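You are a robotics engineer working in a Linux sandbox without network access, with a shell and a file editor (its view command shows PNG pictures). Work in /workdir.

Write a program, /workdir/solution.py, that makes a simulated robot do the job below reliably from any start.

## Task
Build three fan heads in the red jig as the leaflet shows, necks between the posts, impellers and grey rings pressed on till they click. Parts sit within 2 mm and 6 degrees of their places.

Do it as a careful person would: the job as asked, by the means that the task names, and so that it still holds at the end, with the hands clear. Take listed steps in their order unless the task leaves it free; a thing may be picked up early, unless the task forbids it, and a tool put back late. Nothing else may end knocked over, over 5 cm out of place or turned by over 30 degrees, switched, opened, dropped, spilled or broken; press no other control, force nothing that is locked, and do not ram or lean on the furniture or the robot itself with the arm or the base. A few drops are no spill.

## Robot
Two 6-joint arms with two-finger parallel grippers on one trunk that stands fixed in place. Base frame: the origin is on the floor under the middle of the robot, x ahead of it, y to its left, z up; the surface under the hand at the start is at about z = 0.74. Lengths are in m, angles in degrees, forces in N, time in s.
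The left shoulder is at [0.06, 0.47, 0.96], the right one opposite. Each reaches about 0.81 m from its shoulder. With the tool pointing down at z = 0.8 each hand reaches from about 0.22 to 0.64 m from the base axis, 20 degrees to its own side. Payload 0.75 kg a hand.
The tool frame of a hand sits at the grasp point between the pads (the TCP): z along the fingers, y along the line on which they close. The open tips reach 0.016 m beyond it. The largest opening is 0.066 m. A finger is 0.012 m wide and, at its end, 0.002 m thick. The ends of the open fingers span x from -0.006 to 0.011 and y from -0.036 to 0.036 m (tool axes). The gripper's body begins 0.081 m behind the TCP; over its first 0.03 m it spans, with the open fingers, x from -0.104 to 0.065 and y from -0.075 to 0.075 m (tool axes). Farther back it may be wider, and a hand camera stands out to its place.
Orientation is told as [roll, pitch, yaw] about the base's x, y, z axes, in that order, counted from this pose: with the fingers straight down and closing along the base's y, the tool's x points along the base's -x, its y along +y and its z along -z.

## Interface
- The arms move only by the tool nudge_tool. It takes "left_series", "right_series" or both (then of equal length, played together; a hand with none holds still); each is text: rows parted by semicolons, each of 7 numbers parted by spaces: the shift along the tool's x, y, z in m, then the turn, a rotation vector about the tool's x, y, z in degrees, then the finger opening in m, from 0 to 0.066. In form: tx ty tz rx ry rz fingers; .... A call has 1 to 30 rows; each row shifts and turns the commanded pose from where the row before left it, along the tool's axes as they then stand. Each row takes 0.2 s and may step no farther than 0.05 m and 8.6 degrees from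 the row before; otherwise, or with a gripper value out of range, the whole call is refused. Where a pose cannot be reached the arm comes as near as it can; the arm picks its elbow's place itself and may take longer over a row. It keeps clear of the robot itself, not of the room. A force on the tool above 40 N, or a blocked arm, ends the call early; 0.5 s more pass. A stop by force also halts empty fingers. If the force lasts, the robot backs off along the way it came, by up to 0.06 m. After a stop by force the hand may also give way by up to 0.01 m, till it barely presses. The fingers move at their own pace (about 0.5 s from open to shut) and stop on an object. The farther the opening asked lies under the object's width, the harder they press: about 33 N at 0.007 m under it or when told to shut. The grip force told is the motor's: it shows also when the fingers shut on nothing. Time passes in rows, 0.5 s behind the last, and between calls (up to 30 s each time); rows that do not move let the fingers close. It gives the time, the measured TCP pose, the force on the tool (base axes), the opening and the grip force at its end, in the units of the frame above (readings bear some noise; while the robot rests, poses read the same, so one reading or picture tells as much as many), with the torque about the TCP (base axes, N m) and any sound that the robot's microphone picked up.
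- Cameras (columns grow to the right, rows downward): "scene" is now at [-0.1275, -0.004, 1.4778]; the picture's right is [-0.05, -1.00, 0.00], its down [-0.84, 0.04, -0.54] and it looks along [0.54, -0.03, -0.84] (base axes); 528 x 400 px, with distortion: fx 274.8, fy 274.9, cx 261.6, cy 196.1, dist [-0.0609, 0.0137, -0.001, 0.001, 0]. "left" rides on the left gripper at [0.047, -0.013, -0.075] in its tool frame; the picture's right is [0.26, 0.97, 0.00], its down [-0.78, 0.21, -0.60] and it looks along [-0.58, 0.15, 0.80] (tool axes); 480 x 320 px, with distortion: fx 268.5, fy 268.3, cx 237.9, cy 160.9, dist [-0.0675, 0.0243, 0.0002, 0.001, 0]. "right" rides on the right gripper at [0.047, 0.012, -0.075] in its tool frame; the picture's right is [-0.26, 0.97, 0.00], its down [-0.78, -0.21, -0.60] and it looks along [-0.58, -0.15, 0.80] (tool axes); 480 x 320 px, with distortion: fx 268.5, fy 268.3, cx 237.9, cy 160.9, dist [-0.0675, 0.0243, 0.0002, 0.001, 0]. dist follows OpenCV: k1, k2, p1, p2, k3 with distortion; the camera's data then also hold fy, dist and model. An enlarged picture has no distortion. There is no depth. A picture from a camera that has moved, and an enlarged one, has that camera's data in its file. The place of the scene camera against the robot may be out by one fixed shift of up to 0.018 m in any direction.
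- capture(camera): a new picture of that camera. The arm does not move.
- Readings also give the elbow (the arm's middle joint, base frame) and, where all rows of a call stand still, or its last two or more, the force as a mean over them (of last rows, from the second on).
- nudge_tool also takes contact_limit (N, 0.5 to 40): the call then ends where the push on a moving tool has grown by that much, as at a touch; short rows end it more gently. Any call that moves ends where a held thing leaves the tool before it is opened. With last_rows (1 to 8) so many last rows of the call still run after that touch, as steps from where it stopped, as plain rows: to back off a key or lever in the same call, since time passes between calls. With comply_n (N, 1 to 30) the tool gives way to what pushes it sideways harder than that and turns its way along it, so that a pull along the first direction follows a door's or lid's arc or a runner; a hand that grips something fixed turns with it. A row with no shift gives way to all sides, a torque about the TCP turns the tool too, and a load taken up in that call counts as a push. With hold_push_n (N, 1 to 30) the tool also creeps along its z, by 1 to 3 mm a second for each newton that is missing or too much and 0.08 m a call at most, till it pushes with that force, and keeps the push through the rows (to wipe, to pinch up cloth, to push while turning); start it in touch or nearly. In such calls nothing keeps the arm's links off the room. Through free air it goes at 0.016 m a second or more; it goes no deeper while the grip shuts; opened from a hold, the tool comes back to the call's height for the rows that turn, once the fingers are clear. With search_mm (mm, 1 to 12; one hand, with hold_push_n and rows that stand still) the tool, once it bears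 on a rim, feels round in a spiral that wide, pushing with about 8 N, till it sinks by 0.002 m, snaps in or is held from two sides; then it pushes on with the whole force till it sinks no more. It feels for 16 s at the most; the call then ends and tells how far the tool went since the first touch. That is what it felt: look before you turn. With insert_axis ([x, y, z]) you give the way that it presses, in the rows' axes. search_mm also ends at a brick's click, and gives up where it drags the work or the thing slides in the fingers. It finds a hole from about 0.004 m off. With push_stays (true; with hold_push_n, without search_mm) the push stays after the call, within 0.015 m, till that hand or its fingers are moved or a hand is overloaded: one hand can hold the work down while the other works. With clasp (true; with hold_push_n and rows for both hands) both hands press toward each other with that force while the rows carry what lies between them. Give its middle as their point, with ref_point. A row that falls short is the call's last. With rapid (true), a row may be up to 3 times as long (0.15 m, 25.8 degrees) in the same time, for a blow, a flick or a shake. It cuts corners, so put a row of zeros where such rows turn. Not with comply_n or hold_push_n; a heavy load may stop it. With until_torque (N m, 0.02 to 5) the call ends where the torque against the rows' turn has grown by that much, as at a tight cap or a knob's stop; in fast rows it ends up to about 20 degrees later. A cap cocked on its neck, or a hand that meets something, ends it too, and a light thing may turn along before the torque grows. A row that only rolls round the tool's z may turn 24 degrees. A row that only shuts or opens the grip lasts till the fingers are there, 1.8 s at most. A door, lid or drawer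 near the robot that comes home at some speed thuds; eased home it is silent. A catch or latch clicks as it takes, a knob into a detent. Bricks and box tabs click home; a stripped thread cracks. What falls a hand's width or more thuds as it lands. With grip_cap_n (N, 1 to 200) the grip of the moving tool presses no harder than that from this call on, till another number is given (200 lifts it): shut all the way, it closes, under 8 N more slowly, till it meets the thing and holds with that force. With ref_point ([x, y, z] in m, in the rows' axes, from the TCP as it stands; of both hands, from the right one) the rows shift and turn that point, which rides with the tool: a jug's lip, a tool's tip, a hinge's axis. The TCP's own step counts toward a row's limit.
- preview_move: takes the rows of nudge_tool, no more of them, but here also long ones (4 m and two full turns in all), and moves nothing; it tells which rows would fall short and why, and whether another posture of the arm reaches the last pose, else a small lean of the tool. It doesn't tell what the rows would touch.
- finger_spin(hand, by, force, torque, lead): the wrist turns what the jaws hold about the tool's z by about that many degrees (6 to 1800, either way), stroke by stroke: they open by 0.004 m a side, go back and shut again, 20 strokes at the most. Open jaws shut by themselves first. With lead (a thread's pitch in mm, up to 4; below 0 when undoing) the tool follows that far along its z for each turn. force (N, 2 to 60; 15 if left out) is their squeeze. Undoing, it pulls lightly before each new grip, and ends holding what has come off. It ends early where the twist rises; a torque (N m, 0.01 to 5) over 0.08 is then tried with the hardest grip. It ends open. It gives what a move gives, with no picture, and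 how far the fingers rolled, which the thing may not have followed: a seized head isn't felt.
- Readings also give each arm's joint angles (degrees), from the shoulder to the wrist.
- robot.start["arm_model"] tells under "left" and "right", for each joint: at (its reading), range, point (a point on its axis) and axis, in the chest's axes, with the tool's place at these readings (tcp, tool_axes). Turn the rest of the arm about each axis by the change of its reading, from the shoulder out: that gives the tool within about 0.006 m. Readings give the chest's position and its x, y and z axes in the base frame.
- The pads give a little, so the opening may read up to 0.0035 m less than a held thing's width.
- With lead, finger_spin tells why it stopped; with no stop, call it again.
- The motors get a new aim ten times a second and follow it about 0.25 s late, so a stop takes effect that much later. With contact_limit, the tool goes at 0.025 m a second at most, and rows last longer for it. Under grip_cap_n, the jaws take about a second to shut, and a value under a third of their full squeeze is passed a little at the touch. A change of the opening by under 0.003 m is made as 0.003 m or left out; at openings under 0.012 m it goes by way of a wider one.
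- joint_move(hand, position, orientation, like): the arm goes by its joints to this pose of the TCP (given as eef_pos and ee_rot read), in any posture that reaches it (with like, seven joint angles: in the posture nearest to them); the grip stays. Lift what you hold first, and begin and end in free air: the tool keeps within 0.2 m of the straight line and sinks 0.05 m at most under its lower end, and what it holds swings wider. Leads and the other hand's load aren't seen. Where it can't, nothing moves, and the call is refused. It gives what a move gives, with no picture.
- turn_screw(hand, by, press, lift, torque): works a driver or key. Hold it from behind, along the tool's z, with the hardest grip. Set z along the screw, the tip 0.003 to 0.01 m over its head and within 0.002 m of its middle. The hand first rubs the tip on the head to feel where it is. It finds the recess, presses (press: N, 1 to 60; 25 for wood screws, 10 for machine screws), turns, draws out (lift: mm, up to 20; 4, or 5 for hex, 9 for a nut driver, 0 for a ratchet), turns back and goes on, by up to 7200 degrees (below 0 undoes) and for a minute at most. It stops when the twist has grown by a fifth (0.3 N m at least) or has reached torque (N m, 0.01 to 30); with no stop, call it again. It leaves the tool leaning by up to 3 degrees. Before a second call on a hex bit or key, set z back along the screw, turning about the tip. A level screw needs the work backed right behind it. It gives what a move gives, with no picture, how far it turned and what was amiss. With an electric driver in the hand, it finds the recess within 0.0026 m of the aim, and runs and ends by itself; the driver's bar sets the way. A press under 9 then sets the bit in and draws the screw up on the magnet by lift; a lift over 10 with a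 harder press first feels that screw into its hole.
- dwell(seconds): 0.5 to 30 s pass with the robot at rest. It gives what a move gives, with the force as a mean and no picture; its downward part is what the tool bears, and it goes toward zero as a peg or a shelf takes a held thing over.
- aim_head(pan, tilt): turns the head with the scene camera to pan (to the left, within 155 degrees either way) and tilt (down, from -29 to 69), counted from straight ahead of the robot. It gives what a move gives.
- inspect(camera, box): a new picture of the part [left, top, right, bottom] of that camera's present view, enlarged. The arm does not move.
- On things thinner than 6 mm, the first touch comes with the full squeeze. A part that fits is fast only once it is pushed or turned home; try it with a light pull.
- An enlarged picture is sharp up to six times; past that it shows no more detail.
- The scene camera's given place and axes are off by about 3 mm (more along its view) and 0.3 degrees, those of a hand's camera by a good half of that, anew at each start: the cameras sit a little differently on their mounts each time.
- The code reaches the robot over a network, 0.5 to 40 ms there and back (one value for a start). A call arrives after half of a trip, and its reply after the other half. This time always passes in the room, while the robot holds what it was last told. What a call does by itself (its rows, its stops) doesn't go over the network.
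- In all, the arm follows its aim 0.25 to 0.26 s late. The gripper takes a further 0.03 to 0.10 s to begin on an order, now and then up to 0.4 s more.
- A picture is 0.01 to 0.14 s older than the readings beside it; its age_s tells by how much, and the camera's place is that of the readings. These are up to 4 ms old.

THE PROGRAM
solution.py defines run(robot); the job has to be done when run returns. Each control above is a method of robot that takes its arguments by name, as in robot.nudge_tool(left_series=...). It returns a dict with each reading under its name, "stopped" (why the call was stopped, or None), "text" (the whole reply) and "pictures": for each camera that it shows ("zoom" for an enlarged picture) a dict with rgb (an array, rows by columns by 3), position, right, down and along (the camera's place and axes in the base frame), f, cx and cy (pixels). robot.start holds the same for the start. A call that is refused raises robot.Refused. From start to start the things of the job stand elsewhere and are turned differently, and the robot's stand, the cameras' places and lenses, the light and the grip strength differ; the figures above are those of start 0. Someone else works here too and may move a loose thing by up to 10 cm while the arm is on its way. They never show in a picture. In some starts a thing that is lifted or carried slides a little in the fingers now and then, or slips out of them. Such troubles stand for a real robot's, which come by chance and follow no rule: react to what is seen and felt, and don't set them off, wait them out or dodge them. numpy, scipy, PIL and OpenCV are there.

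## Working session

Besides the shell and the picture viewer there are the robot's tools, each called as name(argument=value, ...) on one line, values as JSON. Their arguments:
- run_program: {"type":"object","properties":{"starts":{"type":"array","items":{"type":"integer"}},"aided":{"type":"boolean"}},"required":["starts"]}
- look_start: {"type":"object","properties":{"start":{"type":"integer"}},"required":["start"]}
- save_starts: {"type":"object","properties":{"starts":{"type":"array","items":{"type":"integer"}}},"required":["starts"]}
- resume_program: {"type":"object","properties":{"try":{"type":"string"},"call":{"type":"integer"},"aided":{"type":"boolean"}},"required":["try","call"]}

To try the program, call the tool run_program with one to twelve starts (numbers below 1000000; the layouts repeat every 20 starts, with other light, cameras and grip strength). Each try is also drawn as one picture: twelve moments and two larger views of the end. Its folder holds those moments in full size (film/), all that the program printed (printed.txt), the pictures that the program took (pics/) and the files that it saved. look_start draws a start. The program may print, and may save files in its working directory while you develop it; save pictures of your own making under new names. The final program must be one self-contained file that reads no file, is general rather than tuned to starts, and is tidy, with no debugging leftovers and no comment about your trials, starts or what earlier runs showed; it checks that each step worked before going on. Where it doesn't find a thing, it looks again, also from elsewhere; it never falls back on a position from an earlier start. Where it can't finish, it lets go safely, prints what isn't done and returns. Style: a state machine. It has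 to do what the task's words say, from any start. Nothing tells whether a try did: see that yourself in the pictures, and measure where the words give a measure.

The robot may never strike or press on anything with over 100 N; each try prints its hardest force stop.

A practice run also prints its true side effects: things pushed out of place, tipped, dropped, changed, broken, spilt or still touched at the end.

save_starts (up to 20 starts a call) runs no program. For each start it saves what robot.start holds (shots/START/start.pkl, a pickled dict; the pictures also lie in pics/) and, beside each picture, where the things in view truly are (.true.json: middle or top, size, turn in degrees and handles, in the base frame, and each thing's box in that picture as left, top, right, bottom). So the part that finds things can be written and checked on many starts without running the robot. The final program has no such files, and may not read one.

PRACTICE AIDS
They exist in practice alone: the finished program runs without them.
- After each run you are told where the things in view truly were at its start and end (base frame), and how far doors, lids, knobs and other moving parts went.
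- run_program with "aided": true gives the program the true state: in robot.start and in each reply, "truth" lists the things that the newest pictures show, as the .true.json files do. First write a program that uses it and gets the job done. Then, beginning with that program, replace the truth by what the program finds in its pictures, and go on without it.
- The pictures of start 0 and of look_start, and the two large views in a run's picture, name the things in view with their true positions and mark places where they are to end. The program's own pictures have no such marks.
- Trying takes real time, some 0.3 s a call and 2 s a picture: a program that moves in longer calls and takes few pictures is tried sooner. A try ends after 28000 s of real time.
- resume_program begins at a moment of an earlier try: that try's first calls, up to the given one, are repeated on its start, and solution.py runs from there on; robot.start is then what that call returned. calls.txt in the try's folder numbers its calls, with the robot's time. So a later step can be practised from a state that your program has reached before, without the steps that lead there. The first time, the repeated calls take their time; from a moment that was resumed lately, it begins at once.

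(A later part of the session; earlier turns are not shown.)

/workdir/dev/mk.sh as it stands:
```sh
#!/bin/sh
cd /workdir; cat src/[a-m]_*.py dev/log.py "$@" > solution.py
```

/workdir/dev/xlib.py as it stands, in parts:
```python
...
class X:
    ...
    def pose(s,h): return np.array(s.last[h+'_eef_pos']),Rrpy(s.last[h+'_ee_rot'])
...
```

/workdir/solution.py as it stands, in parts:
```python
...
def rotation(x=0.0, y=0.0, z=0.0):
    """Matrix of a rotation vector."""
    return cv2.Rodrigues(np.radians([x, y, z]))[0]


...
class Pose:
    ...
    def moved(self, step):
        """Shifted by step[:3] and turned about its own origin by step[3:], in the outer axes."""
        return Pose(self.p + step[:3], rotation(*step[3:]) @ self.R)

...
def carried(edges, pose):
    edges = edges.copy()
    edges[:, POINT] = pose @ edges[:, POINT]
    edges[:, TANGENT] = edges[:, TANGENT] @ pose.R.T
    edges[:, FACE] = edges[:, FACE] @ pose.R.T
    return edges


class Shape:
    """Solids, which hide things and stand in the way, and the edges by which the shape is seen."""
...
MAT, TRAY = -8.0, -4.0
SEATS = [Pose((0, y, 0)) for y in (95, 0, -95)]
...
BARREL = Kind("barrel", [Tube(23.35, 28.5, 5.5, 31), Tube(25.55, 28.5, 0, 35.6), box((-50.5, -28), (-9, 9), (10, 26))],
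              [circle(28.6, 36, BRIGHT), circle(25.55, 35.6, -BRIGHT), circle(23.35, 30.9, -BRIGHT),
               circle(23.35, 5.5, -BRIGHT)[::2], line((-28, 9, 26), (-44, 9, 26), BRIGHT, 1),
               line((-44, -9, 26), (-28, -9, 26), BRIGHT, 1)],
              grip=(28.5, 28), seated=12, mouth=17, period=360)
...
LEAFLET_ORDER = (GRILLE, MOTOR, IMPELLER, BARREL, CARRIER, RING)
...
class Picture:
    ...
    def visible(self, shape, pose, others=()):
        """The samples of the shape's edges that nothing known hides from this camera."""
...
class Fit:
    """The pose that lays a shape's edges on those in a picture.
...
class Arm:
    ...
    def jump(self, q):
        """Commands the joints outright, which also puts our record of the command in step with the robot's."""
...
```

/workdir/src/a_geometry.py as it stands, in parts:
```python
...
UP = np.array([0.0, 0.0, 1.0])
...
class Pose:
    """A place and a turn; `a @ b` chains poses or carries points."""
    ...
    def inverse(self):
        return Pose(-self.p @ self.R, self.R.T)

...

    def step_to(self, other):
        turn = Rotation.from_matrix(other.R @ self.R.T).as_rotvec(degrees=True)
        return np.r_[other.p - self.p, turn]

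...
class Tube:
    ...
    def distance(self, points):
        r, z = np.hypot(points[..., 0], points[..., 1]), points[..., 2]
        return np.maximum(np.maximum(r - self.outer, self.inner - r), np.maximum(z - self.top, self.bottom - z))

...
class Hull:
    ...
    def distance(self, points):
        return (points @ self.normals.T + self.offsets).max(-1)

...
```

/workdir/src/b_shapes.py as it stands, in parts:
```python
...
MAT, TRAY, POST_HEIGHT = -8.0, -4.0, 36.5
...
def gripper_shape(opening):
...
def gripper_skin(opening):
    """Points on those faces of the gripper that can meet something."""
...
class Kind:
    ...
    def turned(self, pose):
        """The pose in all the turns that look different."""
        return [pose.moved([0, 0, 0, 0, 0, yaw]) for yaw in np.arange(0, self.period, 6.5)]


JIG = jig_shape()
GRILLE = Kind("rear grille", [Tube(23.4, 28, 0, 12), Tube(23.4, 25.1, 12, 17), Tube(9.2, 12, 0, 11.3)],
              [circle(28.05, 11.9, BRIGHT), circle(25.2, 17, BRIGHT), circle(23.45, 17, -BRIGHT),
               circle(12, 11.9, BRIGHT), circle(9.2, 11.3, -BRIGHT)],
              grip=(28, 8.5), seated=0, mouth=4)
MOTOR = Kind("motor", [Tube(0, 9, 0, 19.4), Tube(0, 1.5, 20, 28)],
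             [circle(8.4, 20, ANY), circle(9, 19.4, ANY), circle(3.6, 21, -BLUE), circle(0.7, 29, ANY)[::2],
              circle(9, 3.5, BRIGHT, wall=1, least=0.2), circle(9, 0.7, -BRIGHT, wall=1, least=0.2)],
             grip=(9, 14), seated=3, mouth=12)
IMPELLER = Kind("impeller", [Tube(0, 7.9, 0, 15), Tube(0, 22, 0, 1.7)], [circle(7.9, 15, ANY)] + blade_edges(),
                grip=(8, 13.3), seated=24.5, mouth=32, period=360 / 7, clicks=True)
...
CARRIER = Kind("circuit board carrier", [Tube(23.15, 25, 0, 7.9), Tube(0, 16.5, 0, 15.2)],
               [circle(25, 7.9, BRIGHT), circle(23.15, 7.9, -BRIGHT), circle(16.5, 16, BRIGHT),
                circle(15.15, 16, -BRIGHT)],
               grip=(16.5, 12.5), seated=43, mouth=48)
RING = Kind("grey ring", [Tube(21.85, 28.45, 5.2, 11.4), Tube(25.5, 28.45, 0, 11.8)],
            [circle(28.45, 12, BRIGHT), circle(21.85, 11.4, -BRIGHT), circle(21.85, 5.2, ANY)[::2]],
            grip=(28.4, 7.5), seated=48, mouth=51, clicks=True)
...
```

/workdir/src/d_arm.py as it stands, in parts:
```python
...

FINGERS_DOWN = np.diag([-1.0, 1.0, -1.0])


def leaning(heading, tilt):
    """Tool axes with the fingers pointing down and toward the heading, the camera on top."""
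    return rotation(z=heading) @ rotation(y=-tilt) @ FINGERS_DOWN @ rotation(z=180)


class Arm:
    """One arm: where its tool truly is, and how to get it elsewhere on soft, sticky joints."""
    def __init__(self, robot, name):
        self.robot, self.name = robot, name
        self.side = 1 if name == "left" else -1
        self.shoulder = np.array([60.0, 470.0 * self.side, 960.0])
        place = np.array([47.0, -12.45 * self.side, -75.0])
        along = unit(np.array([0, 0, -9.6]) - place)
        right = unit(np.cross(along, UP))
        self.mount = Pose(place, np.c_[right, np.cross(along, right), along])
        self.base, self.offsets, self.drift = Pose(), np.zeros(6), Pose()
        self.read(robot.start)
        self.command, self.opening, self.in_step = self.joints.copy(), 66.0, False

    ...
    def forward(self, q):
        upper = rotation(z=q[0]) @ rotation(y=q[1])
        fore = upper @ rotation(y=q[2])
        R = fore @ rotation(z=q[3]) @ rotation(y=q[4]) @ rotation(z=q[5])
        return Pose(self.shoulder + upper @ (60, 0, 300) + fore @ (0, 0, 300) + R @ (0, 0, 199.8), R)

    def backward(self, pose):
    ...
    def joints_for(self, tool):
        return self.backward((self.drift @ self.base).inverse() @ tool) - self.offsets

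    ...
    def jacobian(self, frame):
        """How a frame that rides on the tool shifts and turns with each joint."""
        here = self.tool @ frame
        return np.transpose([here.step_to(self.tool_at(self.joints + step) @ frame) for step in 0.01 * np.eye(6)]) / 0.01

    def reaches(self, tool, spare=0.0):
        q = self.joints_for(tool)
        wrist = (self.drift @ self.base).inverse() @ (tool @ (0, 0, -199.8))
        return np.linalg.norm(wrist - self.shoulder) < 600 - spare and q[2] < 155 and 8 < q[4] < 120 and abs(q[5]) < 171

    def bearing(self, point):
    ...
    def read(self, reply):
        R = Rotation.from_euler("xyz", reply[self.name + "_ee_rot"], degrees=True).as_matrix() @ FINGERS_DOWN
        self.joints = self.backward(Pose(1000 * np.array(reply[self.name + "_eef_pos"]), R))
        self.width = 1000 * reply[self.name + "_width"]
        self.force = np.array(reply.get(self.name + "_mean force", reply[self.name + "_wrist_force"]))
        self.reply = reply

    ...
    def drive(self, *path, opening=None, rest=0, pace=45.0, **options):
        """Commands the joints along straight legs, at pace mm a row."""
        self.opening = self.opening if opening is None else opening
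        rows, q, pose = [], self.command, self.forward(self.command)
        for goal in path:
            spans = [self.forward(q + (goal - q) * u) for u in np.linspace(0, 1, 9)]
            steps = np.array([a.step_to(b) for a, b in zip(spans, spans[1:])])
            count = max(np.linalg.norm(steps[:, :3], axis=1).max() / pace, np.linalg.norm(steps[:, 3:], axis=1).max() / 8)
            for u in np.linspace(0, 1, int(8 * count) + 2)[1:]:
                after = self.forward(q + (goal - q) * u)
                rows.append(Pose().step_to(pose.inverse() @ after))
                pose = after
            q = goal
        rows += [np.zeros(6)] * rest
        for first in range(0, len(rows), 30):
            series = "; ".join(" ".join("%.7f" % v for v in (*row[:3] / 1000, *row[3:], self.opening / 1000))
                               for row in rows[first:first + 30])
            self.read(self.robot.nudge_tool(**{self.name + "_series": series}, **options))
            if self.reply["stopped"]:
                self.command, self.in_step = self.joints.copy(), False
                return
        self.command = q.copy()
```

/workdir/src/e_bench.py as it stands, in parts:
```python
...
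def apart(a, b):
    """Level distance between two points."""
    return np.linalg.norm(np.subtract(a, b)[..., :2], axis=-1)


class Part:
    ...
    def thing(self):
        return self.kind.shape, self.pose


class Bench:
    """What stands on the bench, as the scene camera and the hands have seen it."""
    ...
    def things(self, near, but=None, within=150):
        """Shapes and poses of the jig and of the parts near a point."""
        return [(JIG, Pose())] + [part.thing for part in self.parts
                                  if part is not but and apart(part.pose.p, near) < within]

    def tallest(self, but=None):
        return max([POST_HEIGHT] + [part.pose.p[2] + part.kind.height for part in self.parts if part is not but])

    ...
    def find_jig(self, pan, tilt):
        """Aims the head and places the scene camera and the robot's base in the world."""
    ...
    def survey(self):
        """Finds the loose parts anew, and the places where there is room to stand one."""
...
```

View /tmp/a.png

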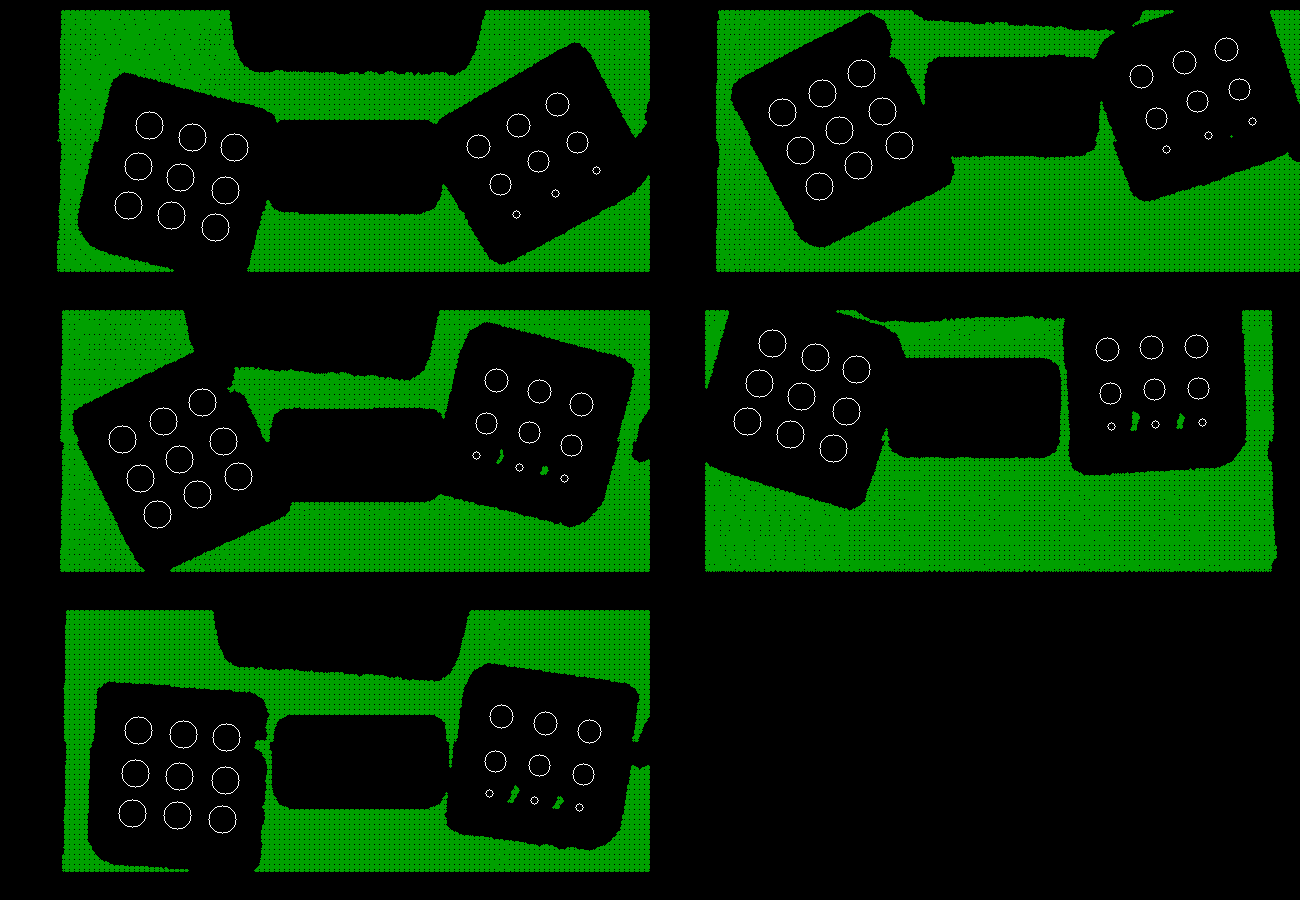

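```bash
cd /workdir
python3 - <<'E'
s=open('src/a_geometry.py').read()
s=s.replace('''    def step_to(self, other):''','''    def raised(self, height):
        return Pose(self.p + height * UP, self.R)

    def step_to(self, other):''')
open('src/a_geometry.py','w').write(s)
s=open('src/d_arm.py').read()
s=s.replace('''        self.read(robot.start)
''','''        self.home = self.backward(Pose((300, 470 * self.side, 1000), leaning(30 * self.side, 10)))
        self.trim = np.zeros(6)
        self.read(robot.start)
''')
s=s.replace('''    def reaches(self, tool, spare=0.0):
        q = self.joints_for(tool)
        wrist = (self.drift @ self.base).inverse() @ (tool @ (0, 0, -199.8))
        return np.linalg.norm(wrist - self.shoulder) < 600 - spare and q[2] < 155 and 8 < q[4] < 120 and abs(q[5]) < 171
''','''    def reaches(self, tool):
        q = self.joints_for(tool)
        return 32 < q[2] < 155 and 10 < q[4] < 120 and abs(q[5]) < 170
''')
s=s.replace('''                self.command, self.in_step = self.joints.copy(), False
                return
        self.command = q.copy()
''','''                self.command, self.in_step = self.joints.copy(), False
                raise Stopped(self.reply["stopped"])
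        self.command = q.copy()

    # -- moving in spite of sag and friction

    def lag(self, q, change):
        """How far the joints come to rest from their command, having moved by that change."""
        load = np.linalg.norm((self.forward(q).p - self.shoulder)[:2]) / 620
        sag = np.array([0, 1.3 * load, 0.6, 0, 0.1, 0])
        play = np.array([0.25, 0.8 * load, 0.38, 0.12, 0.15, 0.3])
        return sag - play * np.clip(change / [0.08, 0.1, 0.15, 0.15, 0.15, 0.2], -1, 1)

    def go(self, *tools, **options):
        """Moves the tool through the poses."""
        joints = [self.joints] + [self.joints_for(tool) for tool in tools]
        self.drive(*[q - self.lag(q, q - before) + self.trim for before, q in zip(joints, joints[1:])], **options)

    def error(self, frame, goal):
        return (self.tool @ frame).step_to(goal)

    def step(self, frame, goal, push=0.0, **options):
        """One short move of a frame that rides on the tool, sparing the joints that would stick; push bears down."""
        slopes, weights = self.jacobian(frame), 1 / np.array([0.3, 0.3, 1, 0.5, 0.5, 2])
        matrix = np.vstack([slopes * weights[:, None], np.diag([1, 1, 1, 1, 1, 0.3])])
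        wanted = np.r_[self.error(frame, goal) * weights, np.zeros(6)]
        change = np.linalg.lstsq(matrix, wanted, rcond=None)[0]
        if -0.7 < change[1] < 0:
            matrix[7, 1] = 1e3
            change = np.linalg.lstsq(matrix, wanted, rcond=None)[0]
        q = self.joints + change
        bend = -push * np.degrees(slopes[2] / 1000) / STIFFNESS
        self.drive(q - self.lag(q, change + bend) + self.trim + bend, **options)
        return q - self.joints

    def steer(self, frame, goal, level, height, tries=6):
        """Steps through free air till the frame is within those distances of the goal."""
        for attempt in range(tries + 1):
            error = self.error(frame, goal)
            if np.hypot(*error[:2]) < level and abs(error[2]) < height:
                return True
            if attempt < tries:
                self.trim += 0.3 * np.clip(self.step(frame, goal), -0.3, 0.3)
        return False
''')
s=s.replace('''FINGERS_DOWN = np.diag([-1.0, 1.0, -1.0])
''','''FINGERS_DOWN = np.diag([-1.0, 1.0, -1.0])
STIFFNESS = np.array([0.75, 3.0, 3.0, 0.18, 0.65, 0.18])  # N m to a degree


class Stopped(Exception):
    """The robot ended a move early."""
''')
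open('src/d_arm.py','w').write(s)
E
cat > src/f_plan.py <<'E'


# ---------------------------------------------------------------- planning

GRIP_POINT = np.array([1.0, 0.0, 15.0])


def holding(kind, pose, heading, tilt):
    """The tool's pose when it holds a part that stands there."""
    R = leaning(heading + (pose.yaw if kind is BARREL else 0), tilt)
    return Pose(pose @ (0, 0, kind.grip_height) - R @ GRIP_POINT, R)


def holds(arm, kind, pose, things):
    """The ways for an arm to hold a part there, as cost and heading, under what has to stay the same in a carry."""
    skin = np.vstack([gripper_skin(kind.opening), gripper_skin(2 * kind.grip_radius)])
    ways = {}
    for tilt in (24, 30, 36):
        for heading in range(-100, 101, 4):
            tool = holding(kind, pose, heading, tilt)
            if not (arm.reaches(tool) and arm.reaches(Pose((*tool.p[:2], 115), tool.R))):
                continue
            q = arm.joints_for(tool)
            cost = abs(tilt - 30) / 6 + ((abs(q[5]) - 145) / 30) ** 2 + max(0, 55 - q[2]) ** 2 / 150
            if cost > 9:
                continue
            points = tool @ skin
            margins = 0.12 * np.linalg.norm(points - tool @ GRIP_POINT, axis=1).clip(10, 80)
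            room = min((shape.distance(where, points) / margins).min() for shape, where in things)
            key = tilt, q[5] > 0, heading if kind is BARREL else 0
            if room > 0.8:
                ways[key] = min(ways.get(key, (np.inf,)), (cost + 3 / room, heading))
    return ways


class Carry:
    """How one arm takes a part to a goal: its seat, or a place where the other arm takes over."""

    def __init__(self, arm, part, goal, seat, starts, ends):
        self.arm, self.part, self.goal, self.seat, self.cost = arm, part, goal, seat, np.inf
        for key in starts.keys() & ends.keys():
            cost = starts[key][0] + ends[key][0]
            if cost < self.cost:
                self.cost, self.tilt, self.first_heading, self.last_heading = cost, key[0], starts[key][1], ends[key][1]

    @property
    def first_tool(self):
        return holding(self.part.kind, self.part.pose, self.first_heading, self.tilt)

    @property
    def last_tool(self):
        return holding(self.part.kind, self.goal, self.last_heading, self.tilt)


def plan_carry(bench, arms, part, seat):
    """The best next carry to bring a part to a seat, or None."""
    def ways(pose):
        return [holds(arm, part.kind, pose, bench.things(pose.p, part, 210)) for arm in arms]

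    goal = SEATS[seat].raised(part.kind.seated)
    starts, ends = ways(part.pose), ways(goal)
    best = min((Carry(arm, part, goal, seat, *pair) for arm, *pair in zip(arms, starts, ends)), key=lambda c: c.cost)
    spot = bench.free_spot(part) if best.cost > 8 else None
    if spot is not None:
        middles = ways(spot)
        for first in range(len(arms)):
            carry = Carry(arms[first], part, spot, None, starts[first], middles[first])
            carry.cost += 3 + min(Carry(arm, part, goal, seat, *pair).cost for arm, *pair in zip(arms, middles, ends))
            best = min(best, carry, key=lambda c: c.cost)
    return best if np.isfinite(best.cost) else None
E
cat >> src/e_bench.py <<'E'

    def free_spot(self, part):
        """A clear place between the arms to stand a part on."""
        places = self.free_places
        for place in places[np.argsort(apart(places, self.base @ (345, 0, 0)))[:6000:15]]:
            clear = (apart(places, place) < 30).sum() > 0.97 * np.pi * (30 / 2.5) ** 2
            if clear and all(apart(other.pose.p, place) > 100 for other in self.parts if other is not part):
                return Pose((*place[:2], MAT))
        return None

    def in_seat(self, seat, kind):
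        return next((part for part in self.parts if part.seat == seat and part.kind is kind), None)
E
cat > dev/an14.py <<'E'
exec(open('/workdir/dev/dl.py').read())
import time,collections
for r in (106,28,219):
    L=pickle.load(open(f'/workdir/runs/013_start{r}/log.pkl','rb'))
    class R:
        start=L[0][2]
        it=iter([o for n,t,o in L if n=='inspect'])
        def aim_head(s,**k): pass
        def capture(s,**k): return [o for n,t,o in L if n=='capture'][0]
        def inspect(s,**k): return next(s.it)
    b=Bench(R()); b.find_jig(0,45); b.survey(); A=[Arm(R(),h) for h in ('left','right')]
    for a in A: a.base=b.base
    print(r,b.base.inverse().p); t0=time.time()
    for K in LEAFLET_ORDER:
        out=[]
        for s in range(3):
            p=min((p for p in b.parts if p.kind is K and p.seat is None),key=lambda p:apart(p.pose.p,SEATS[s].p))
            for i in range(3):
                c=plan_carry(b,A,p,s)
                if c is None: out.append('NONE'); p.seat=s; break
                q1,q2=c.arm.joints_for(c.first_tool),c.arm.joints_for(c.last_tool)
                out.append('%s%s c%.0f t%d h%d/%d e%d/%d w%d/%d'%(c.arm.name[0],c.seat,c.cost,c.tilt,c.first_heading,c.last_heading,q1[2],q2[2],q1[5],q2[5])); p.pose=c.goal; p.seat=c.seat
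                if p.seat is not None: break
        print('  ',K.name[-6:],' | '.join(out))
    print(time.time()-t0)
E
python3 dev/an14.py
```

```text
106 [474.22 -57.86 748.  ]
   grille l0 c6 t24 h-24/-8 e117/68 w136/121 | lNone c12 t24 h-12/-40 e122/89 w126/140 | r1 c4 t30 h48/8 e99/79 w-139/-109 | lNone c13 t24 h4/-40 e124/89 w113/140 | r2 c5 t30 h48/8 e99/100 w-139/-103
   motor r0 c14 t24 h-16/20 e142/44 w-63/-137 | r1 c10 t24 h-20/20 e137/78 w-79/-137 | r2 c7 t24 h-28/20 e127/98 w-110/-141
   peller r0 c6 t24 h0/32 e130/49 w-101/-152 | r1 c4 t24 h-8/24 e124/78 w-124/-144 | r2 c3 t24 h-16/20 e115/98 w-142/-144
   barrel l0 c7 t24 h-4/-4 e132/66 w111/118 | lNone c16 t24 h8/8 e138/71 w91/88 | l1 c3 t30 h-40/-40 e94/53 w127/159 | lNone c17 t24 h16/16 e141/66 w85/82 | r2 c3 t30 h28/28 e95/104 w-108/-148
   arrier r0 c4 t30 h4/32 e115/58 w-103/-147 | r1 c3 t30 h-4/28 e110/85 w-118/-143 | r2 c2 t30 h-8/24 e102/104 w-146/-141
   y ring l0 c5 t30 h-20/-28 e101/80 w132/142 | l1 c5 t30 h-12/-32 e107/50 w127/148 | lNone c8 t30 h-24/-68 e109/96 w-128/-151 | r2 c4 t30 h48/24 e99/104 w-139/-141
5.557316780090332
28 [595.44 -73.87 748.  ]
   grille l0 c14 t36 h16/-12 e76/37 w91/131 | lNone c11 t24 h8/-40 e96/90 w118/141 | r1 c3 t30 h48/8 e96/49 w-143/-133 | lNone c10 t24 h4/-40 e115/90 w122/141 | r2 c2 t30 h48/4 e96/73 w-143/-129
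   motor NONE | r1 c7 t24 h12/56 e113/42 w144/152 | r2 c6 t24 h-24/8 e103/68 w-145/-145
   peller rNone c10 t30 h20/68 e106/97 w143/148 | l0 c6 t36 h-72/-52 e101/48 w-103/-156 | r1 c2 t30 h-8/16 e100/53 w-142/-146 | r2 c1 t30 h-20/12 e92/75 w-140/-144
   barrel l0 c9 t36 h-32/-32 e99/49 w99/163 | lNone c8 t30 h-68/-68 e116/97 w-117/-151 | r1 c3 t30 h28/28 e92/56 w-111/-165 | lNone c9 t24 h-40/-40 e128/90 w121/143 | r2 c3 t30 h20/20 e89/77 w-102/-160
   arrier rNone c10 t30 h-4/48 e79/97 w-141/-144 | l0 c6 t36 h-72/-52 e101/48 w-103/-157 | r1 c2 t30 h20/56 e75/53 w146/147 | r2 c2 t30 h16/48 e64/75 w143/143
   y ring l0 c7 t36 h-36/-52 e73/48 w-140/-157 | lNone c8 t30 h-28/-68 e88/97 w-148/-148 | r1 c3 t30 h48/16 e96/52 w-143/-146 | lNone c7 t30 h0/-48 e104/96 w139/142 | r2 c3 t30 h48/12 e96/75 w-143/-146
5.220764875411987
219 [591.57   2.49 748.  ]
   grille l0 c4 t30 h-12/-4 e94/56 w147/127 | NONE | lNone c8 t30 h-16/-68 e89/97 w-145/-147 | r2 c3 t30 h48/4 e96/54 w-143/-127
   motor rNone c9 t30 h12/48 e103/97 w-140/-144 | l0 c5 t24 h-40/-16 e90/52 w142/151 | NONE | r2 c6 t24 h16/56 e106/50 w144/149
   peller rNone c5 t30 h4/48 e85/96 w-140/-144 | l0 c1 t30 h-48/-16 e97/61 w144/146 | r1 c6 t36 h20/52 e95/40 w131/161 | r2 c2 t30 h16/56 e93/60 w141/144
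   barrel l0 c6 t30 h16/16 e114/39 w121/110 | l1 c15 t36 h-48/-48 e101/43 w-67/-167 | lNone c12 t30 h20/20 e111/65 w145/74 | r2 c3 t30 h24/24 e91/62 w-106/-158
   arrier rNone c6 t30 h0/48 e49/96 w-149/-143 | l0 c2 t30 h-48/-16 e97/61 w144/147 | r1 c7 t36 h24/52 e67/40 w144/161 | r2 c2 t30 h20/56 e62/59 w146/145
   y ring l0 c4 t30 h4/-16 e61/61 w134/147 | l1 c8 t36 h-4/-32 e73/42 w151/163 | lNone c7 t30 h12/-48 e58/96 w147/143 | r2 c3 t30 h48/16 e96/60 w-142/-146
3.968310594558716
```

```bash
cd /workdir && python3 - <<'E'
s=open('src/f_plan.py').read()
s=s.replace("for tilt in (24, 30, 36):","for tilt in (24, 30, 36, 41):")
s=s.replace("((abs(q[5]) - 145) / 30) ** 2","((abs(q[5]) - 145) / 50) ** 2")
s=s.replace(".clip(10, 80)",".clip(10, 120)")
s=s.replace('''            room = min((shape.distance(where, points) / margins).min() for shape, where in things)
''','''            gaps = [shape.distance(where, points) for shape, where in things] + [points[:, 2] - min(pose.p[2], TRAY)]
            room = (gaps / margins).min()
''')
open('src/f_plan.py','w').write(s)
E
cat > src/g_job.py <<'E'


# ---------------------------------------------------------------- the job

class Job:
    """The state machine.  Each state is a method that does one step, checks it and returns the next state."""

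    def __init__(self, robot):
        self.robot, self.bench = robot, Bench(robot)
        self.arms = [Arm(robot, name) for name in ("left", "right")]
        self.arm = self.carry = self.part = self.held = None

    def run(self):
        state = self.begin
        while state:
            state = state()

    # -- looking

    def gripper(self):
        return gripper_shape(self.arm.width), self.arm.tool

    def sight(self, picture, part, doubt, radius, turned=False):
        others = self.bench.things(part.pose.p, part, 110) + [self.gripper()]
        return Fit(picture, part.kind.shape, part.pose, doubt, others, radius, part.kind.turned(part.pose) if turned else ())

    def register(self, picture):
        """Corrects the arm's idea of its place by the jig and what is built in it."""
        arm, bench = self.arm, self.bench
        things = [self.gripper()] + [part.thing for part in bench.parts if part is self.part or part.seat is not None]
        things += [(JIG, Pose())]
        fixed = [(JIG, Pose())] + [part.thing for part in bench.parts if part.done]
        edges = [carried(picture.visible(shape, pose, [thing for thing in things if thing[1] is not pose and
                                                       (shape is JIG or thing[0] is JIG or apart(thing[1].p, pose.p) < 130)]), pose)
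                 for shape, pose in fixed]
        fit = Fit(picture, Shape([], edges), Pose(), [1.5, 1.5, 1.5, 0.4, 0.4, 0.4], radius=3)
        if fit.match > 0.5:
            arm.drift = fit.pose.inverse() @ arm.drift
            picture.camera = arm.tool @ arm.mount
        return fit

    def check_hold(self, picture):
        """Measures how the part sits in the fingers."""
        self.part.pose = self.arm.tool @ self.held
        fit = self.sight(picture, self.part, [1.5, 1.5, 1.5, 3, 3, 3], 3)
        if fit.match > 0.4:
            self.part.pose, self.held = fit.pose, self.arm.tool.inverse() @ fit.pose
        return fit

    # -- moving

    def cruising(self, tool):
        """The tool's pose straight above, where it and what it holds clear everything."""
        lowest = self.part.kind.grip_height + 14 if self.held else 22
        return Pose((*tool.p[:2], max(tool.p[2], self.bench.tallest(self.part if self.held else None) + lowest + 18)), tool.R)

    def travel(self, tool, **options):
        arm = self.arm
        arm.go(self.cruising(arm.tool), self.cruising(tool), tool, rest=1, **options)

    def park(self, arm):
        if arm.tool.p[2] < 200:
            arm.go(Pose((*arm.tool.p[:2], max(arm.tool.p[2], 110)), arm.tool.R))
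            arm.drive(arm.home, opening=66.0)

    # -- states

    def begin(self):
        for arm in self.arms:
            arm.jump(arm.home)
        if not any(self.bench.find_jig(pan, tilt) for pan, tilt in ((0, 45), (12, 40), (-12, 52))):
            return None
        for self.arm in self.arms:
            self.arm.base = self.bench.base
            self.calibrate()
            self.park(self.arm)
        return self.survey

    def calibrate(self):
        arm, sightings, mounts = self.arm, [], []
        for y, back, height, turn, tilt, opening in ((95, 40, 130, 25, 40, 66), (0, 140, 140, 45, 50, 66), (95, 0, 80, 15, 30, 45),
                                                     (48, 60, 100, 55, 38, 45), (95, 60, 110, -25, 40, 66), (48, 20, 80, -18, 30, 55)):
            above = np.array([0, y * arm.side, height])
            bearing = arm.bearing(above)
            views = (Pose(above - rotation(z=bearing)[:, 0] * distance, leaning(bearing + arm.side * turn, tilt))
                     for distance in range(back, 300, 5))
            view = next(filter(arm.reaches, views), None)
            if view is None:
                continue
            arm.go(view, opening=opening, rest=2)
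            picture = arm.picture()
            jig = Fit(picture, JIG, Pose(), [25, 25, 15, 4, 4, 4], [self.gripper()], 12 if sightings else 40, slack=4 if sightings else 8)
            fingers = Fit(picture, *self.gripper(), [1.5, 1.5, 1.5, 0.2, 0.2, 0.2], radius=3)
            if fingers.match > 0.6:
                mounts.append(arm.mount.step_to(fingers.pose.inverse() @ picture.camera))
            if jig.match > 0.7:
                sightings.append((arm.joints, jig.pose.inverse() @ picture.camera))
                arm.calibrate(sightings)
        arm.mount = arm.mount.moved(np.median(mounts, axis=0))
        arm.calibrate(sightings)

    def survey(self):
        for arm in self.arms:
            self.park(arm)
        self.bench.survey()
        return self.choose

    def choose(self):
        bench = self.bench
        todo = [(kind, seat) for kind in LEAFLET_ORDER for seat in range(len(SEATS)) if not bench.in_seat(seat, kind)]
        if not todo:
            return self.finish
        kind, seat = todo[0]
        loose = sorted((part for part in bench.parts if part.kind is kind and part.seat is None),
                       key=lambda part: (part is not self.part, apart(part.pose.p, SEATS[seat].p)))
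        self.carry = next(filter(None, (plan_carry(bench, self.arms, part, seat) for part in loose)), None)
        if self.carry is None:
            return self.finish
        self.arm, self.part = self.carry.arm, self.carry.part
        for arm in self.arms:
            if arm is not self.arm:
                self.park(arm)
        return self.approach

    def approach(self):
        arm, part, kind = self.arm, self.part, self.part.kind
        arm.drift, arm.trim = Pose(), np.zeros(6)
        self.travel(self.carry.first_tool.raised(45), opening=66.0)
        fit = self.sight(arm.picture(), part, [8, 8, 4, 0.5, 0.5, 10], 16, True)
        if fit.match < 0.5:
            return self.survey
        part.pose = fit.pose
        return self.grasp

    def grasp(self):
        arm, part, kind = self.arm, self.part, self.part.kind
        tip = Pose(GRIP_POINT)
        clear = kind.height - kind.grip_height + 9
        arm.go(self.carry.first_tool.raised(clear), opening=kind.opening, rest=1)
        fit = self.sight(arm.picture(), part, [2, 2, 2, 0.5, 0.5, 3], 4)
        if fit.match < 0.4:
            return self.survey
        part.pose = fit.pose
        goal = self.carry.first_tool @ tip
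        arm.steer(tip, goal.raised(clear), 1.5, 4)
        arm.steer(tip, goal.raised(1.5), 2.0, 2.5)
        arm.steer(tip, goal, 1.3, 0.7, 10)
        note('grip', e=arm.error(tip, goal))
        arm.drive(opening=0.0, rest=3)
        self.held = arm.tool.inverse() @ part.pose
        note('width', w=arm.width)
        arm.go(arm.tool.raised(25), rest=1)
        before = self.held
        self.check_hold(arm.picture())
        note('held', d=(arm.tool @ before).step_to(arm.tool @ self.held), w=arm.width)
        return self.put_down if self.carry.seat is None else self.insert

    def put_down(self):
        arm, part, goal = self.arm, self.part, self.carry.goal
        self.travel(self.carry.last_tool.raised(14))
        self.check_hold(arm.picture())
        goal = Pose(part.pose.p * (1, 1, 0) + goal.p * UP, rotation(z=part.pose.yaw))
        arm.step(self.held, goal.raised(3))
        arm.step(self.held, goal, push=3)
        part.pose = arm.tool @ self.held
        note('down', p=part.pose.p, tilt=part.pose.tilt)
        self.release()
        return self.choose

    def release(self):
        arm, part = self.arm, self.part
        arm.drive(opening=part.kind.opening, rest=2)
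        self.held = None
        arm.go(arm.tool.raised(15), arm.tool.raised(35), rest=1)
        part.pose = Pose(part.pose.p, rotation(z=part.pose.yaw))

    def insert(self):
        arm, part, kind, seat = self.arm, self.part, self.part.kind, self.carry.seat
        below = self.bench.in_seat(seat, SITS_ON.get(kind))
        centre = (below.pose @ (0, 0, below.kind.height) if below else SEATS[seat].p) * (1, 1, 0)
        entry = 41 if kind is BARREL else kind.mouth
        tool = self.carry.last_tool
        yaw = 0 if kind is BARREL else (tool @ self.held).yaw

        def at(height):
            return Pose(centre + height * UP, rotation(z=yaw))

        arm.drift = Pose()
        self.travel(at(entry + 22) @ self.held.inverse())
        for height in (entry + 5, kind.mouth + 3):
            picture = arm.picture()
            self.check_hold(picture)
            self.register(picture)
            arm.steer(self.held, at(height), 1.0, 1.5)
        for attempt in range(6):
            arm.step(self.held, at(max(kind.seated, (arm.tool @ self.held).p[2] - 7)), push=2, rest=1)
            picture = arm.picture()
            self.check_hold(picture)
            self.register(picture)
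            note('in', e=at(kind.seated).step_to(arm.tool @ self.held), f=arm.force)
            if (arm.tool @ self.held).p[2] < kind.seated + 0.7:
                break
        for push in (5, 10, 15, 20, 25) if kind.clicks else (5, 10):
            arm.step(self.held, Pose(centre + (arm.tool @ self.held).p[2] * UP, rotation(z=yaw)), push=push, rest=2)
            note('stiff', dq=arm.command - arm.joints, f=arm.force, m=np.array(arm.reply[arm.name + '_torque']), q=arm.joints, J=arm.jacobian(Pose()))
            picture = arm.picture()
            self.check_hold(picture)
            self.register(picture)
            note('push', push=push, e=at(kind.seated).step_to(arm.tool @ self.held), f=arm.force)
        arm.step(self.held, arm.tool @ self.held, push=1)
        part.pose = arm.tool @ self.held
        self.release()
        arm.drive(opening=66.0, rest=2)
        picture = arm.picture()
        self.register(picture)
        fit = self.sight(picture, part, [2, 2, 3, 1, 1, 5], 4)
        part.pose, part.seat, part.done = fit.pose, seat, True
        note('seated', e=at(kind.seated).step_to(part.pose), m=fit.match)
        return self.choose

    def finish(self):
        for arm in self.arms:
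            self.park(arm)
        return None
E
cat >> src/b_shapes.py <<'E'
SITS_ON = {MOTOR: GRILLE, IMPELLER: MOTOR, BARREL: GRILLE, CARRIER: BARREL, RING: BARREL}
E
cat > dev/log.py <<'E'


import pickle, time, traceback, sys
np.set_printoptions(linewidth=200, suppress=True, precision=1, legacy='1.25')
LOG = []; TXT = []; NOW = {'t': 0, 'n': 0}
def plain(v):
    if isinstance(v, Pose): return ('Pose', v.p, v.R)
    return v
class Logged:
    def __init__(s, r): s.r = r; s.start = r.start; s.Refused = r.Refused; LOG.append(('start', {}, r.start))
    def __getattr__(s, n):
        def f(**k):
            o = getattr(s.r, n)(**k); NOW['n'] += 1; NOW['t'] = o.get('t', NOW['t'])
            c = dict(o); c['n'] = NOW['n']
            if o.get('pictures'):
                c['pictures'] = {a: dict(b, rgb=cv2.imencode('.png', b['rgb'])[1]) for a, b in o['pictures'].items()}
            LOG.append((n, k, c))
            extra = [l for l in o['text'].split('\n') if n not in ('capture', 'inspect') and not l.startswith(('t:', 'left', 'right', 'chest', 'head pan'))]
            if extra or o.get('stopped'): say('  !!', n, o.get('stopped'), extra)
            return o
        return f
def say(*a): TXT.append('%4d %5.0f ' % (NOW['n'], NOW['t']) + ' '.join(str(x) for x in a))
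def note(tag, **k):
    LOG.append(('note', tag, k))
    if tag != 'stiff': say('   ', tag, *['%s=%s' % (a, round(b, 2) if isinstance(b, float) else b) for a, b in k.items()])
_fit = Fit.__init__
def _logged_fit(s, picture, shape, guess, doubt, others=(), *a, **k):
    _fit(s, picture, shape, guess, doubt, others, *a, **k)
    if picture.size[0] == 528 and NOW.get('state') in ('survey', 'begin'): return
    names = {id(K.shape): K.name for K in LEAFLET_ORDER}; names[id(JIG)] = 'jig'
    nm = names.get(id(shape), 'built' if not shape.solids else 'fingers')
    LOG.append(('fit', nm, dict(n=NOW['n'], camera=plain(picture.camera), guess=plain(guess), pose=plain(s.pose), match=s.match, count=s.count, doubt=doubt, a=a, k=k,
        others=[(names.get(id(o), 'fingers'), plain(p)) for o, p in others], edges=s.edges.astype(np.float32) if s.count else None, agrees=s.agrees if s.count else None)))
    say('      fit', nm, '%.2f/%d' % (s.match, s.count), guess.step_to(s.pose))
Fit.__init__ = _logged_fit
def save():
    pickle.dump(LOG, open('log.pkl', 'wb')); open('log.txt', 'w').write('\n'.join(TXT) + '\n')
def traced(name):
    f = getattr(Job, name)
    def g(s, *a, **k):
        NOW['state'] = name; c = s.carry
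        say(name, *((s.arm.name, s.part.kind.name, s.part.pose.p, 'seat', c.seat, 't%d h%d/%d' % (c.tilt, c.first_heading, c.last_heading)) if name == 'approach' else ()))
        return f(s, *a, **k)
    g.__name__ = name; setattr(Job, name, g)
E
cat > dev/x5.py <<'E'
for n in 'begin survey approach grasp put_down insert finish'.split(): traced(n)
def run(robot):
    t=time.time()
    try: Job(Logged(robot)).run()
    except Exception: traceback.print_exc(file=sys.stdout)
    save(); print('real',time.time()-t,'cpu',time.process_time())
E
dev/mk.sh dev/x5.py; python3 -c "import numpy; print(numpy.__version__); exec(open('solution.py').read())"
```

```text
2.3.5
```

run_program(starts=[6], aided=true)

```text
start 6: the program crashed; ended at 776 s after 778 calls; force stops 1, the hardest at 40 N; side effects: head barrel2 is still touched; head ring2 is still touched; picture: runs/014_start6/film.png
truly, at the start (base frame, m): rear grille middle [0.439, 0.196, 0.752], turned -94.0 degrees; small motor middle [0.391, -0.385, 0.758], turned 63.0 degrees; head barrel middle [0.354, 0.22, 0.762], turned -111.0 degrees; circuit board carrier middle [0.526, -0.31, 0.752], turned -163.0 degrees; rear grille middle [0.465, 0.287, 0.752], turned -72.0 degrees; small motor middle [0.433, -0.464, 0.758], turned 72.0 degrees; head barrel middle [0.376, 0.307, 0.762], turned -106.0 degrees; circuit board carrier middle [0.569, -0.388, 0.752], turned 15.0 degrees; rear grille middle [0.485, 0.372, 0.752], turned 97.0 degrees; small motor middle [0.478, -0.544, 0.758], turned -36.0 degrees; head barrel middle [0.397, 0.392, 0.762], turned -100.0 degrees; circuit board carrier middle [0.61, -0.467, 0.752], turned -38.0 degrees; black impeller middle [0.451, -0.354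, 0.752], turned 124.0 degrees; grey front ring middle [0.524, 0.179, 0.75], turned -134.0 degrees; black impeller middle [0.498, -0.43, 0.752], turned -168.0 degrees; grey front ring middle [0.545, 0.263, 0.75], turned -110.0 degrees
truly, at the end (base frame, m): rear grille middle [0.493, 0.034, 0.758], turned -75.0 degrees; head barrel middle [0.482, 0.034, 0.78], turned -91.0 degrees; circuit board carrier middle [0.493, 0.034, 0.801], turned -146.0 degrees; rear grille middle [0.493, -0.061, 0.759], turned -142.0 degrees; head barrel middle [0.48, -0.061, 0.78], turned -92.0 degrees; circuit board carrier middle [0.49, -0.062, 0.802], turned 57.0 degrees; rear grille middle [0.493, -0.156, 0.758], turned -7.0 degrees; head barrel middle [0.482, -0.156, 0.78], turned -91.0 degrees; circuit board carrier middle [0.492, -0.156, 0.801], turned -3.0 degrees; grey front ring middle [0.493, 0.034, 0.804], turned -130.0 degrees; black impeller middle [0.492, -0.061, 0.783], turned -131.0 degrees; grey front ring middle [0.49, -0.061, 0.805], turned -156.0 degrees; black impeller middle [0.493, -0.156, 0.782], turned -130.0 degrees; grey front ring middle [0.569, 0.35, 0.75], turned 149.0 degrees; fan head leaflet middle [0.818, -0.063, 0.873], turned -91.0 degrees; housing tray middle [0.455, 0.287, 0.745], turned -104.0 degrees
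Traceback (most recent call last):
  File "solution.py", line 1047, in run
    try: Job(Logged(robot)).run()
         ~~~~~~~~~~~~~~~~~~~~~~^^
  File "solution.py", line 791, in run
    state = state()
  File "solution.py", line 1042, in g
    return f(s, *a, **k)
  File "solution.py", line 979, in insert
    arm.step(self.held, Pose(centre + (arm.tool @ self.held).p[2] * UP, rotation(z=yaw)), push=push, rest=2)
    ~~~~~~~~^^^^^^^^^^^^^^^^^^^^^^^^^^^^^^^^^^^^^^^^^^^^^^^^^^^^^^^^^^^^^^^^^^^^^^^^^^^^^^^^^^^^^^^^^^^^^^^^
  File "solution.py", line 598, in step
    self.drive(q - self.lag(q, change + bend) + self.trim + bend, **options)
    ~~~~~~~~~~^^^^^^^^^^^^^^^^^^^^^^^^^^^^^^^^^^^^^^^^^^^^^^^^^^^^^^^^^^^^^^
  File "solution.py", line 567, in drive
    raise Stopped(self.reply["stopped"])
<run_path>.Stopped: stopped in row 3 (right hand): the force on the tool passed its limit at 40 N (the readings are from after the stop); the commanded pose is now the measured one
Traceback (most recent call last):
  File "solution.py", line 1049, in run
    save(); print('real',time.time()-t,'cpu',time.process_time())
    ~~~~^^
  File "solution.py", line 1036, in save
    pickle.dump(LOG, open('log.pkl', 'wb')); open('log.txt', 'w').write('\n'.join(TXT) + '\n')
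    ~~~~~~~~~~~^^^^^^^^^^^^^^^^^^^^^^^^^^^^
_pickle.PicklingError: Can't pickle <class '<run_path>.Pose'>: import of module '<run_path>' failed
```

View /workdir/runs/014_start6/film.png

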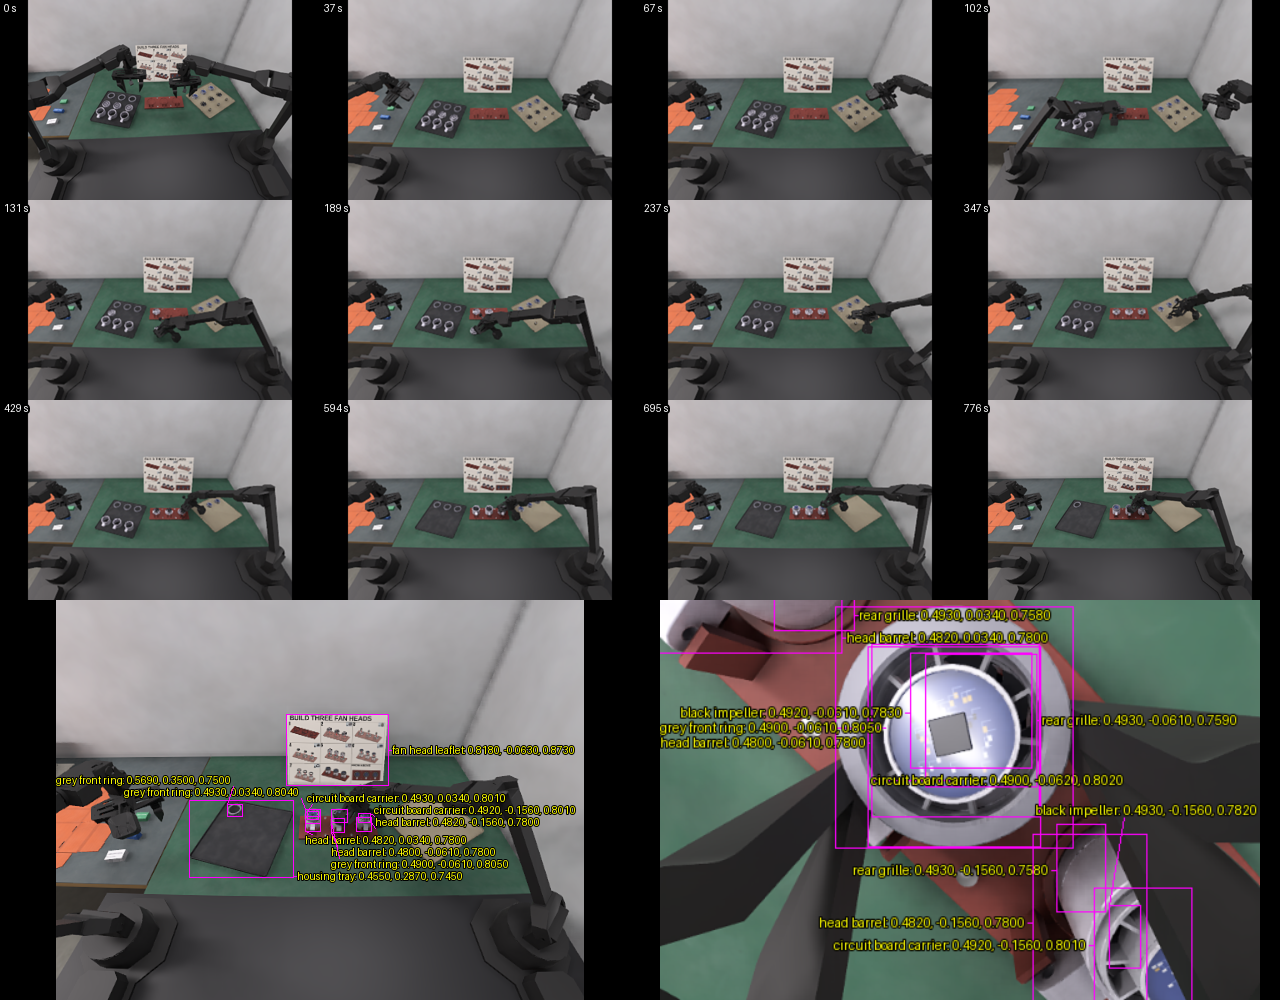

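```bash
cd /workdir; ls runs/014_start6 runs/014_start6/film; ls runs/014_start6/pics | wc -l; tail -5 runs/014_start6/calls.txt
```

```text
runs/014_start6:
calls.txt
film
film.png
log.pkl
pics
printed.txt
solution.py

runs/014_start6/film:
00_0s.png
01_37s.png
02_67s.png
03_102s.png
04_131s.png
05_189s.png
06_237s.png
07_347s.png
08_429s.png
09_594s.png
10_695s.png
11_776s.png
522
774 773.4 s nudge_tool
775 773.4 s capture
776 774.6 s nudge_tool
777 774.6 s capture
778 775.8 s nudge_tool
```

```bash
cd /workdir && python3 - <<'E'
s=open('dev/log.py').read()
s=s.replace("    return v\n","    if isinstance(v, (list, tuple)): return [plain(x) for x in v]\n    return v\n",1)
s=s.replace("doubt=doubt, a=a, k=k,","doubt=doubt, a=plain(a), k={x: plain(y) for x, y in k.items()},")
s=s.replace("    pickle.dump(LOG, open('log.pkl', 'wb')); open('log.txt', 'w').write('\\n'.join(TXT) + '\\n')","    open('log.txt', 'w').write('\\n'.join(TXT) + '\\n'); pickle.dump(LOG, open('log.pkl', 'wb'))")
open('dev/log.py','w').write(s)
s=open('src/g_job.py').read()
s=s.replace("(5, 10, 15, 20, 25) if kind.clicks","(4, 8, 12, 16, 20) if kind.clicks")
open('src/g_job.py','w').write(s)
E
dev/mk.sh dev/x5.py
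```

```text
(no output)
```

run_program(starts=[12], aided=true)

```text
start 12: the program ran to its end; ended at 880 s after 885 calls; force stops 0; side effects: none; picture: runs/015_start12/film.png
truly, at the start (base frame, m): rear grille middle [0.573, 0.27, 0.752], turned -77.0 degrees; small motor middle [0.399, -0.282, 0.758], turned 41.0 degrees; head barrel middle [0.484, 0.268, 0.762], turned -93.0 degrees; circuit board carrier middle [0.553, -0.262, 0.752], turned 175.0 degrees; rear grille middle [0.57, 0.365, 0.752], turned -54.0 degrees; small motor middle [0.41, -0.371, 0.758], turned 50.0 degrees; head barrel middle [0.48, 0.357, 0.762], turned -88.0 degrees; circuit board carrier middle [0.564, -0.351, 0.752], turned -6.0 degrees; rear grille middle [0.564, 0.452, 0.752], turned 114.0 degrees; small motor middle [0.422, -0.462, 0.758], turned -57.0 degrees; head barrel middle [0.473, 0.445, 0.762], turned -82.0 degrees; circuit board carrier middle [0.573, -0.439, 0.752], turned -60.0 degrees; black impeller middle [0.467, -0.276, 0.752], turned 102.0 degrees; grey front ring middle [0.659, 0.28, 0.75], turned -117.0 degrees; black impeller middle [0.482, -0.363, 0.752], turned 170.0 degrees; grey front ring middle [0.653, 0.366, 0.75], turned -92.0 degrees
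truly, at the end (base frame, m): rear grille middle [0.543, 0.085, 0.758], turned -77.0 degrees; head barrel middle [0.532, 0.086, 0.78], turned -90.0 degrees; circuit board carrier middle [0.543, 0.085, 0.801], turned -147.0 degrees; rear grille middle [0.544, -0.01, 0.758], turned -71.0 degrees; head barrel middle [0.533, -0.01, 0.78], turned -90.0 degrees; circuit board carrier middle [0.545, -0.01, 0.801], turned 19.0 degrees; rear grille middle [0.543, -0.105, 0.758], turned 21.0 degrees; head barrel middle [0.533, -0.105, 0.78], turned -90.0 degrees; circuit board carrier middle [0.544, -0.104, 0.801], turned -14.0 degrees; grey front ring middle [0.543, 0.086, 0.804], turned -132.0 degrees; grey front ring middle [0.544, -0.01, 0.804], turned -144.0 degrees; grey front ring middle [0.543, -0.105, 0.804], turned 84.0 degrees; motor tray middle [0.489, -0.361, 0.745], turned -82.0 degrees; housing tray middle [0.56, 0.361, 0.745], turned -87.0 degrees; cable box middle [0.398, 0.772, 0.75], turned -82.0 degrees
real 927.7352061271667 cpu 51.493119412
```

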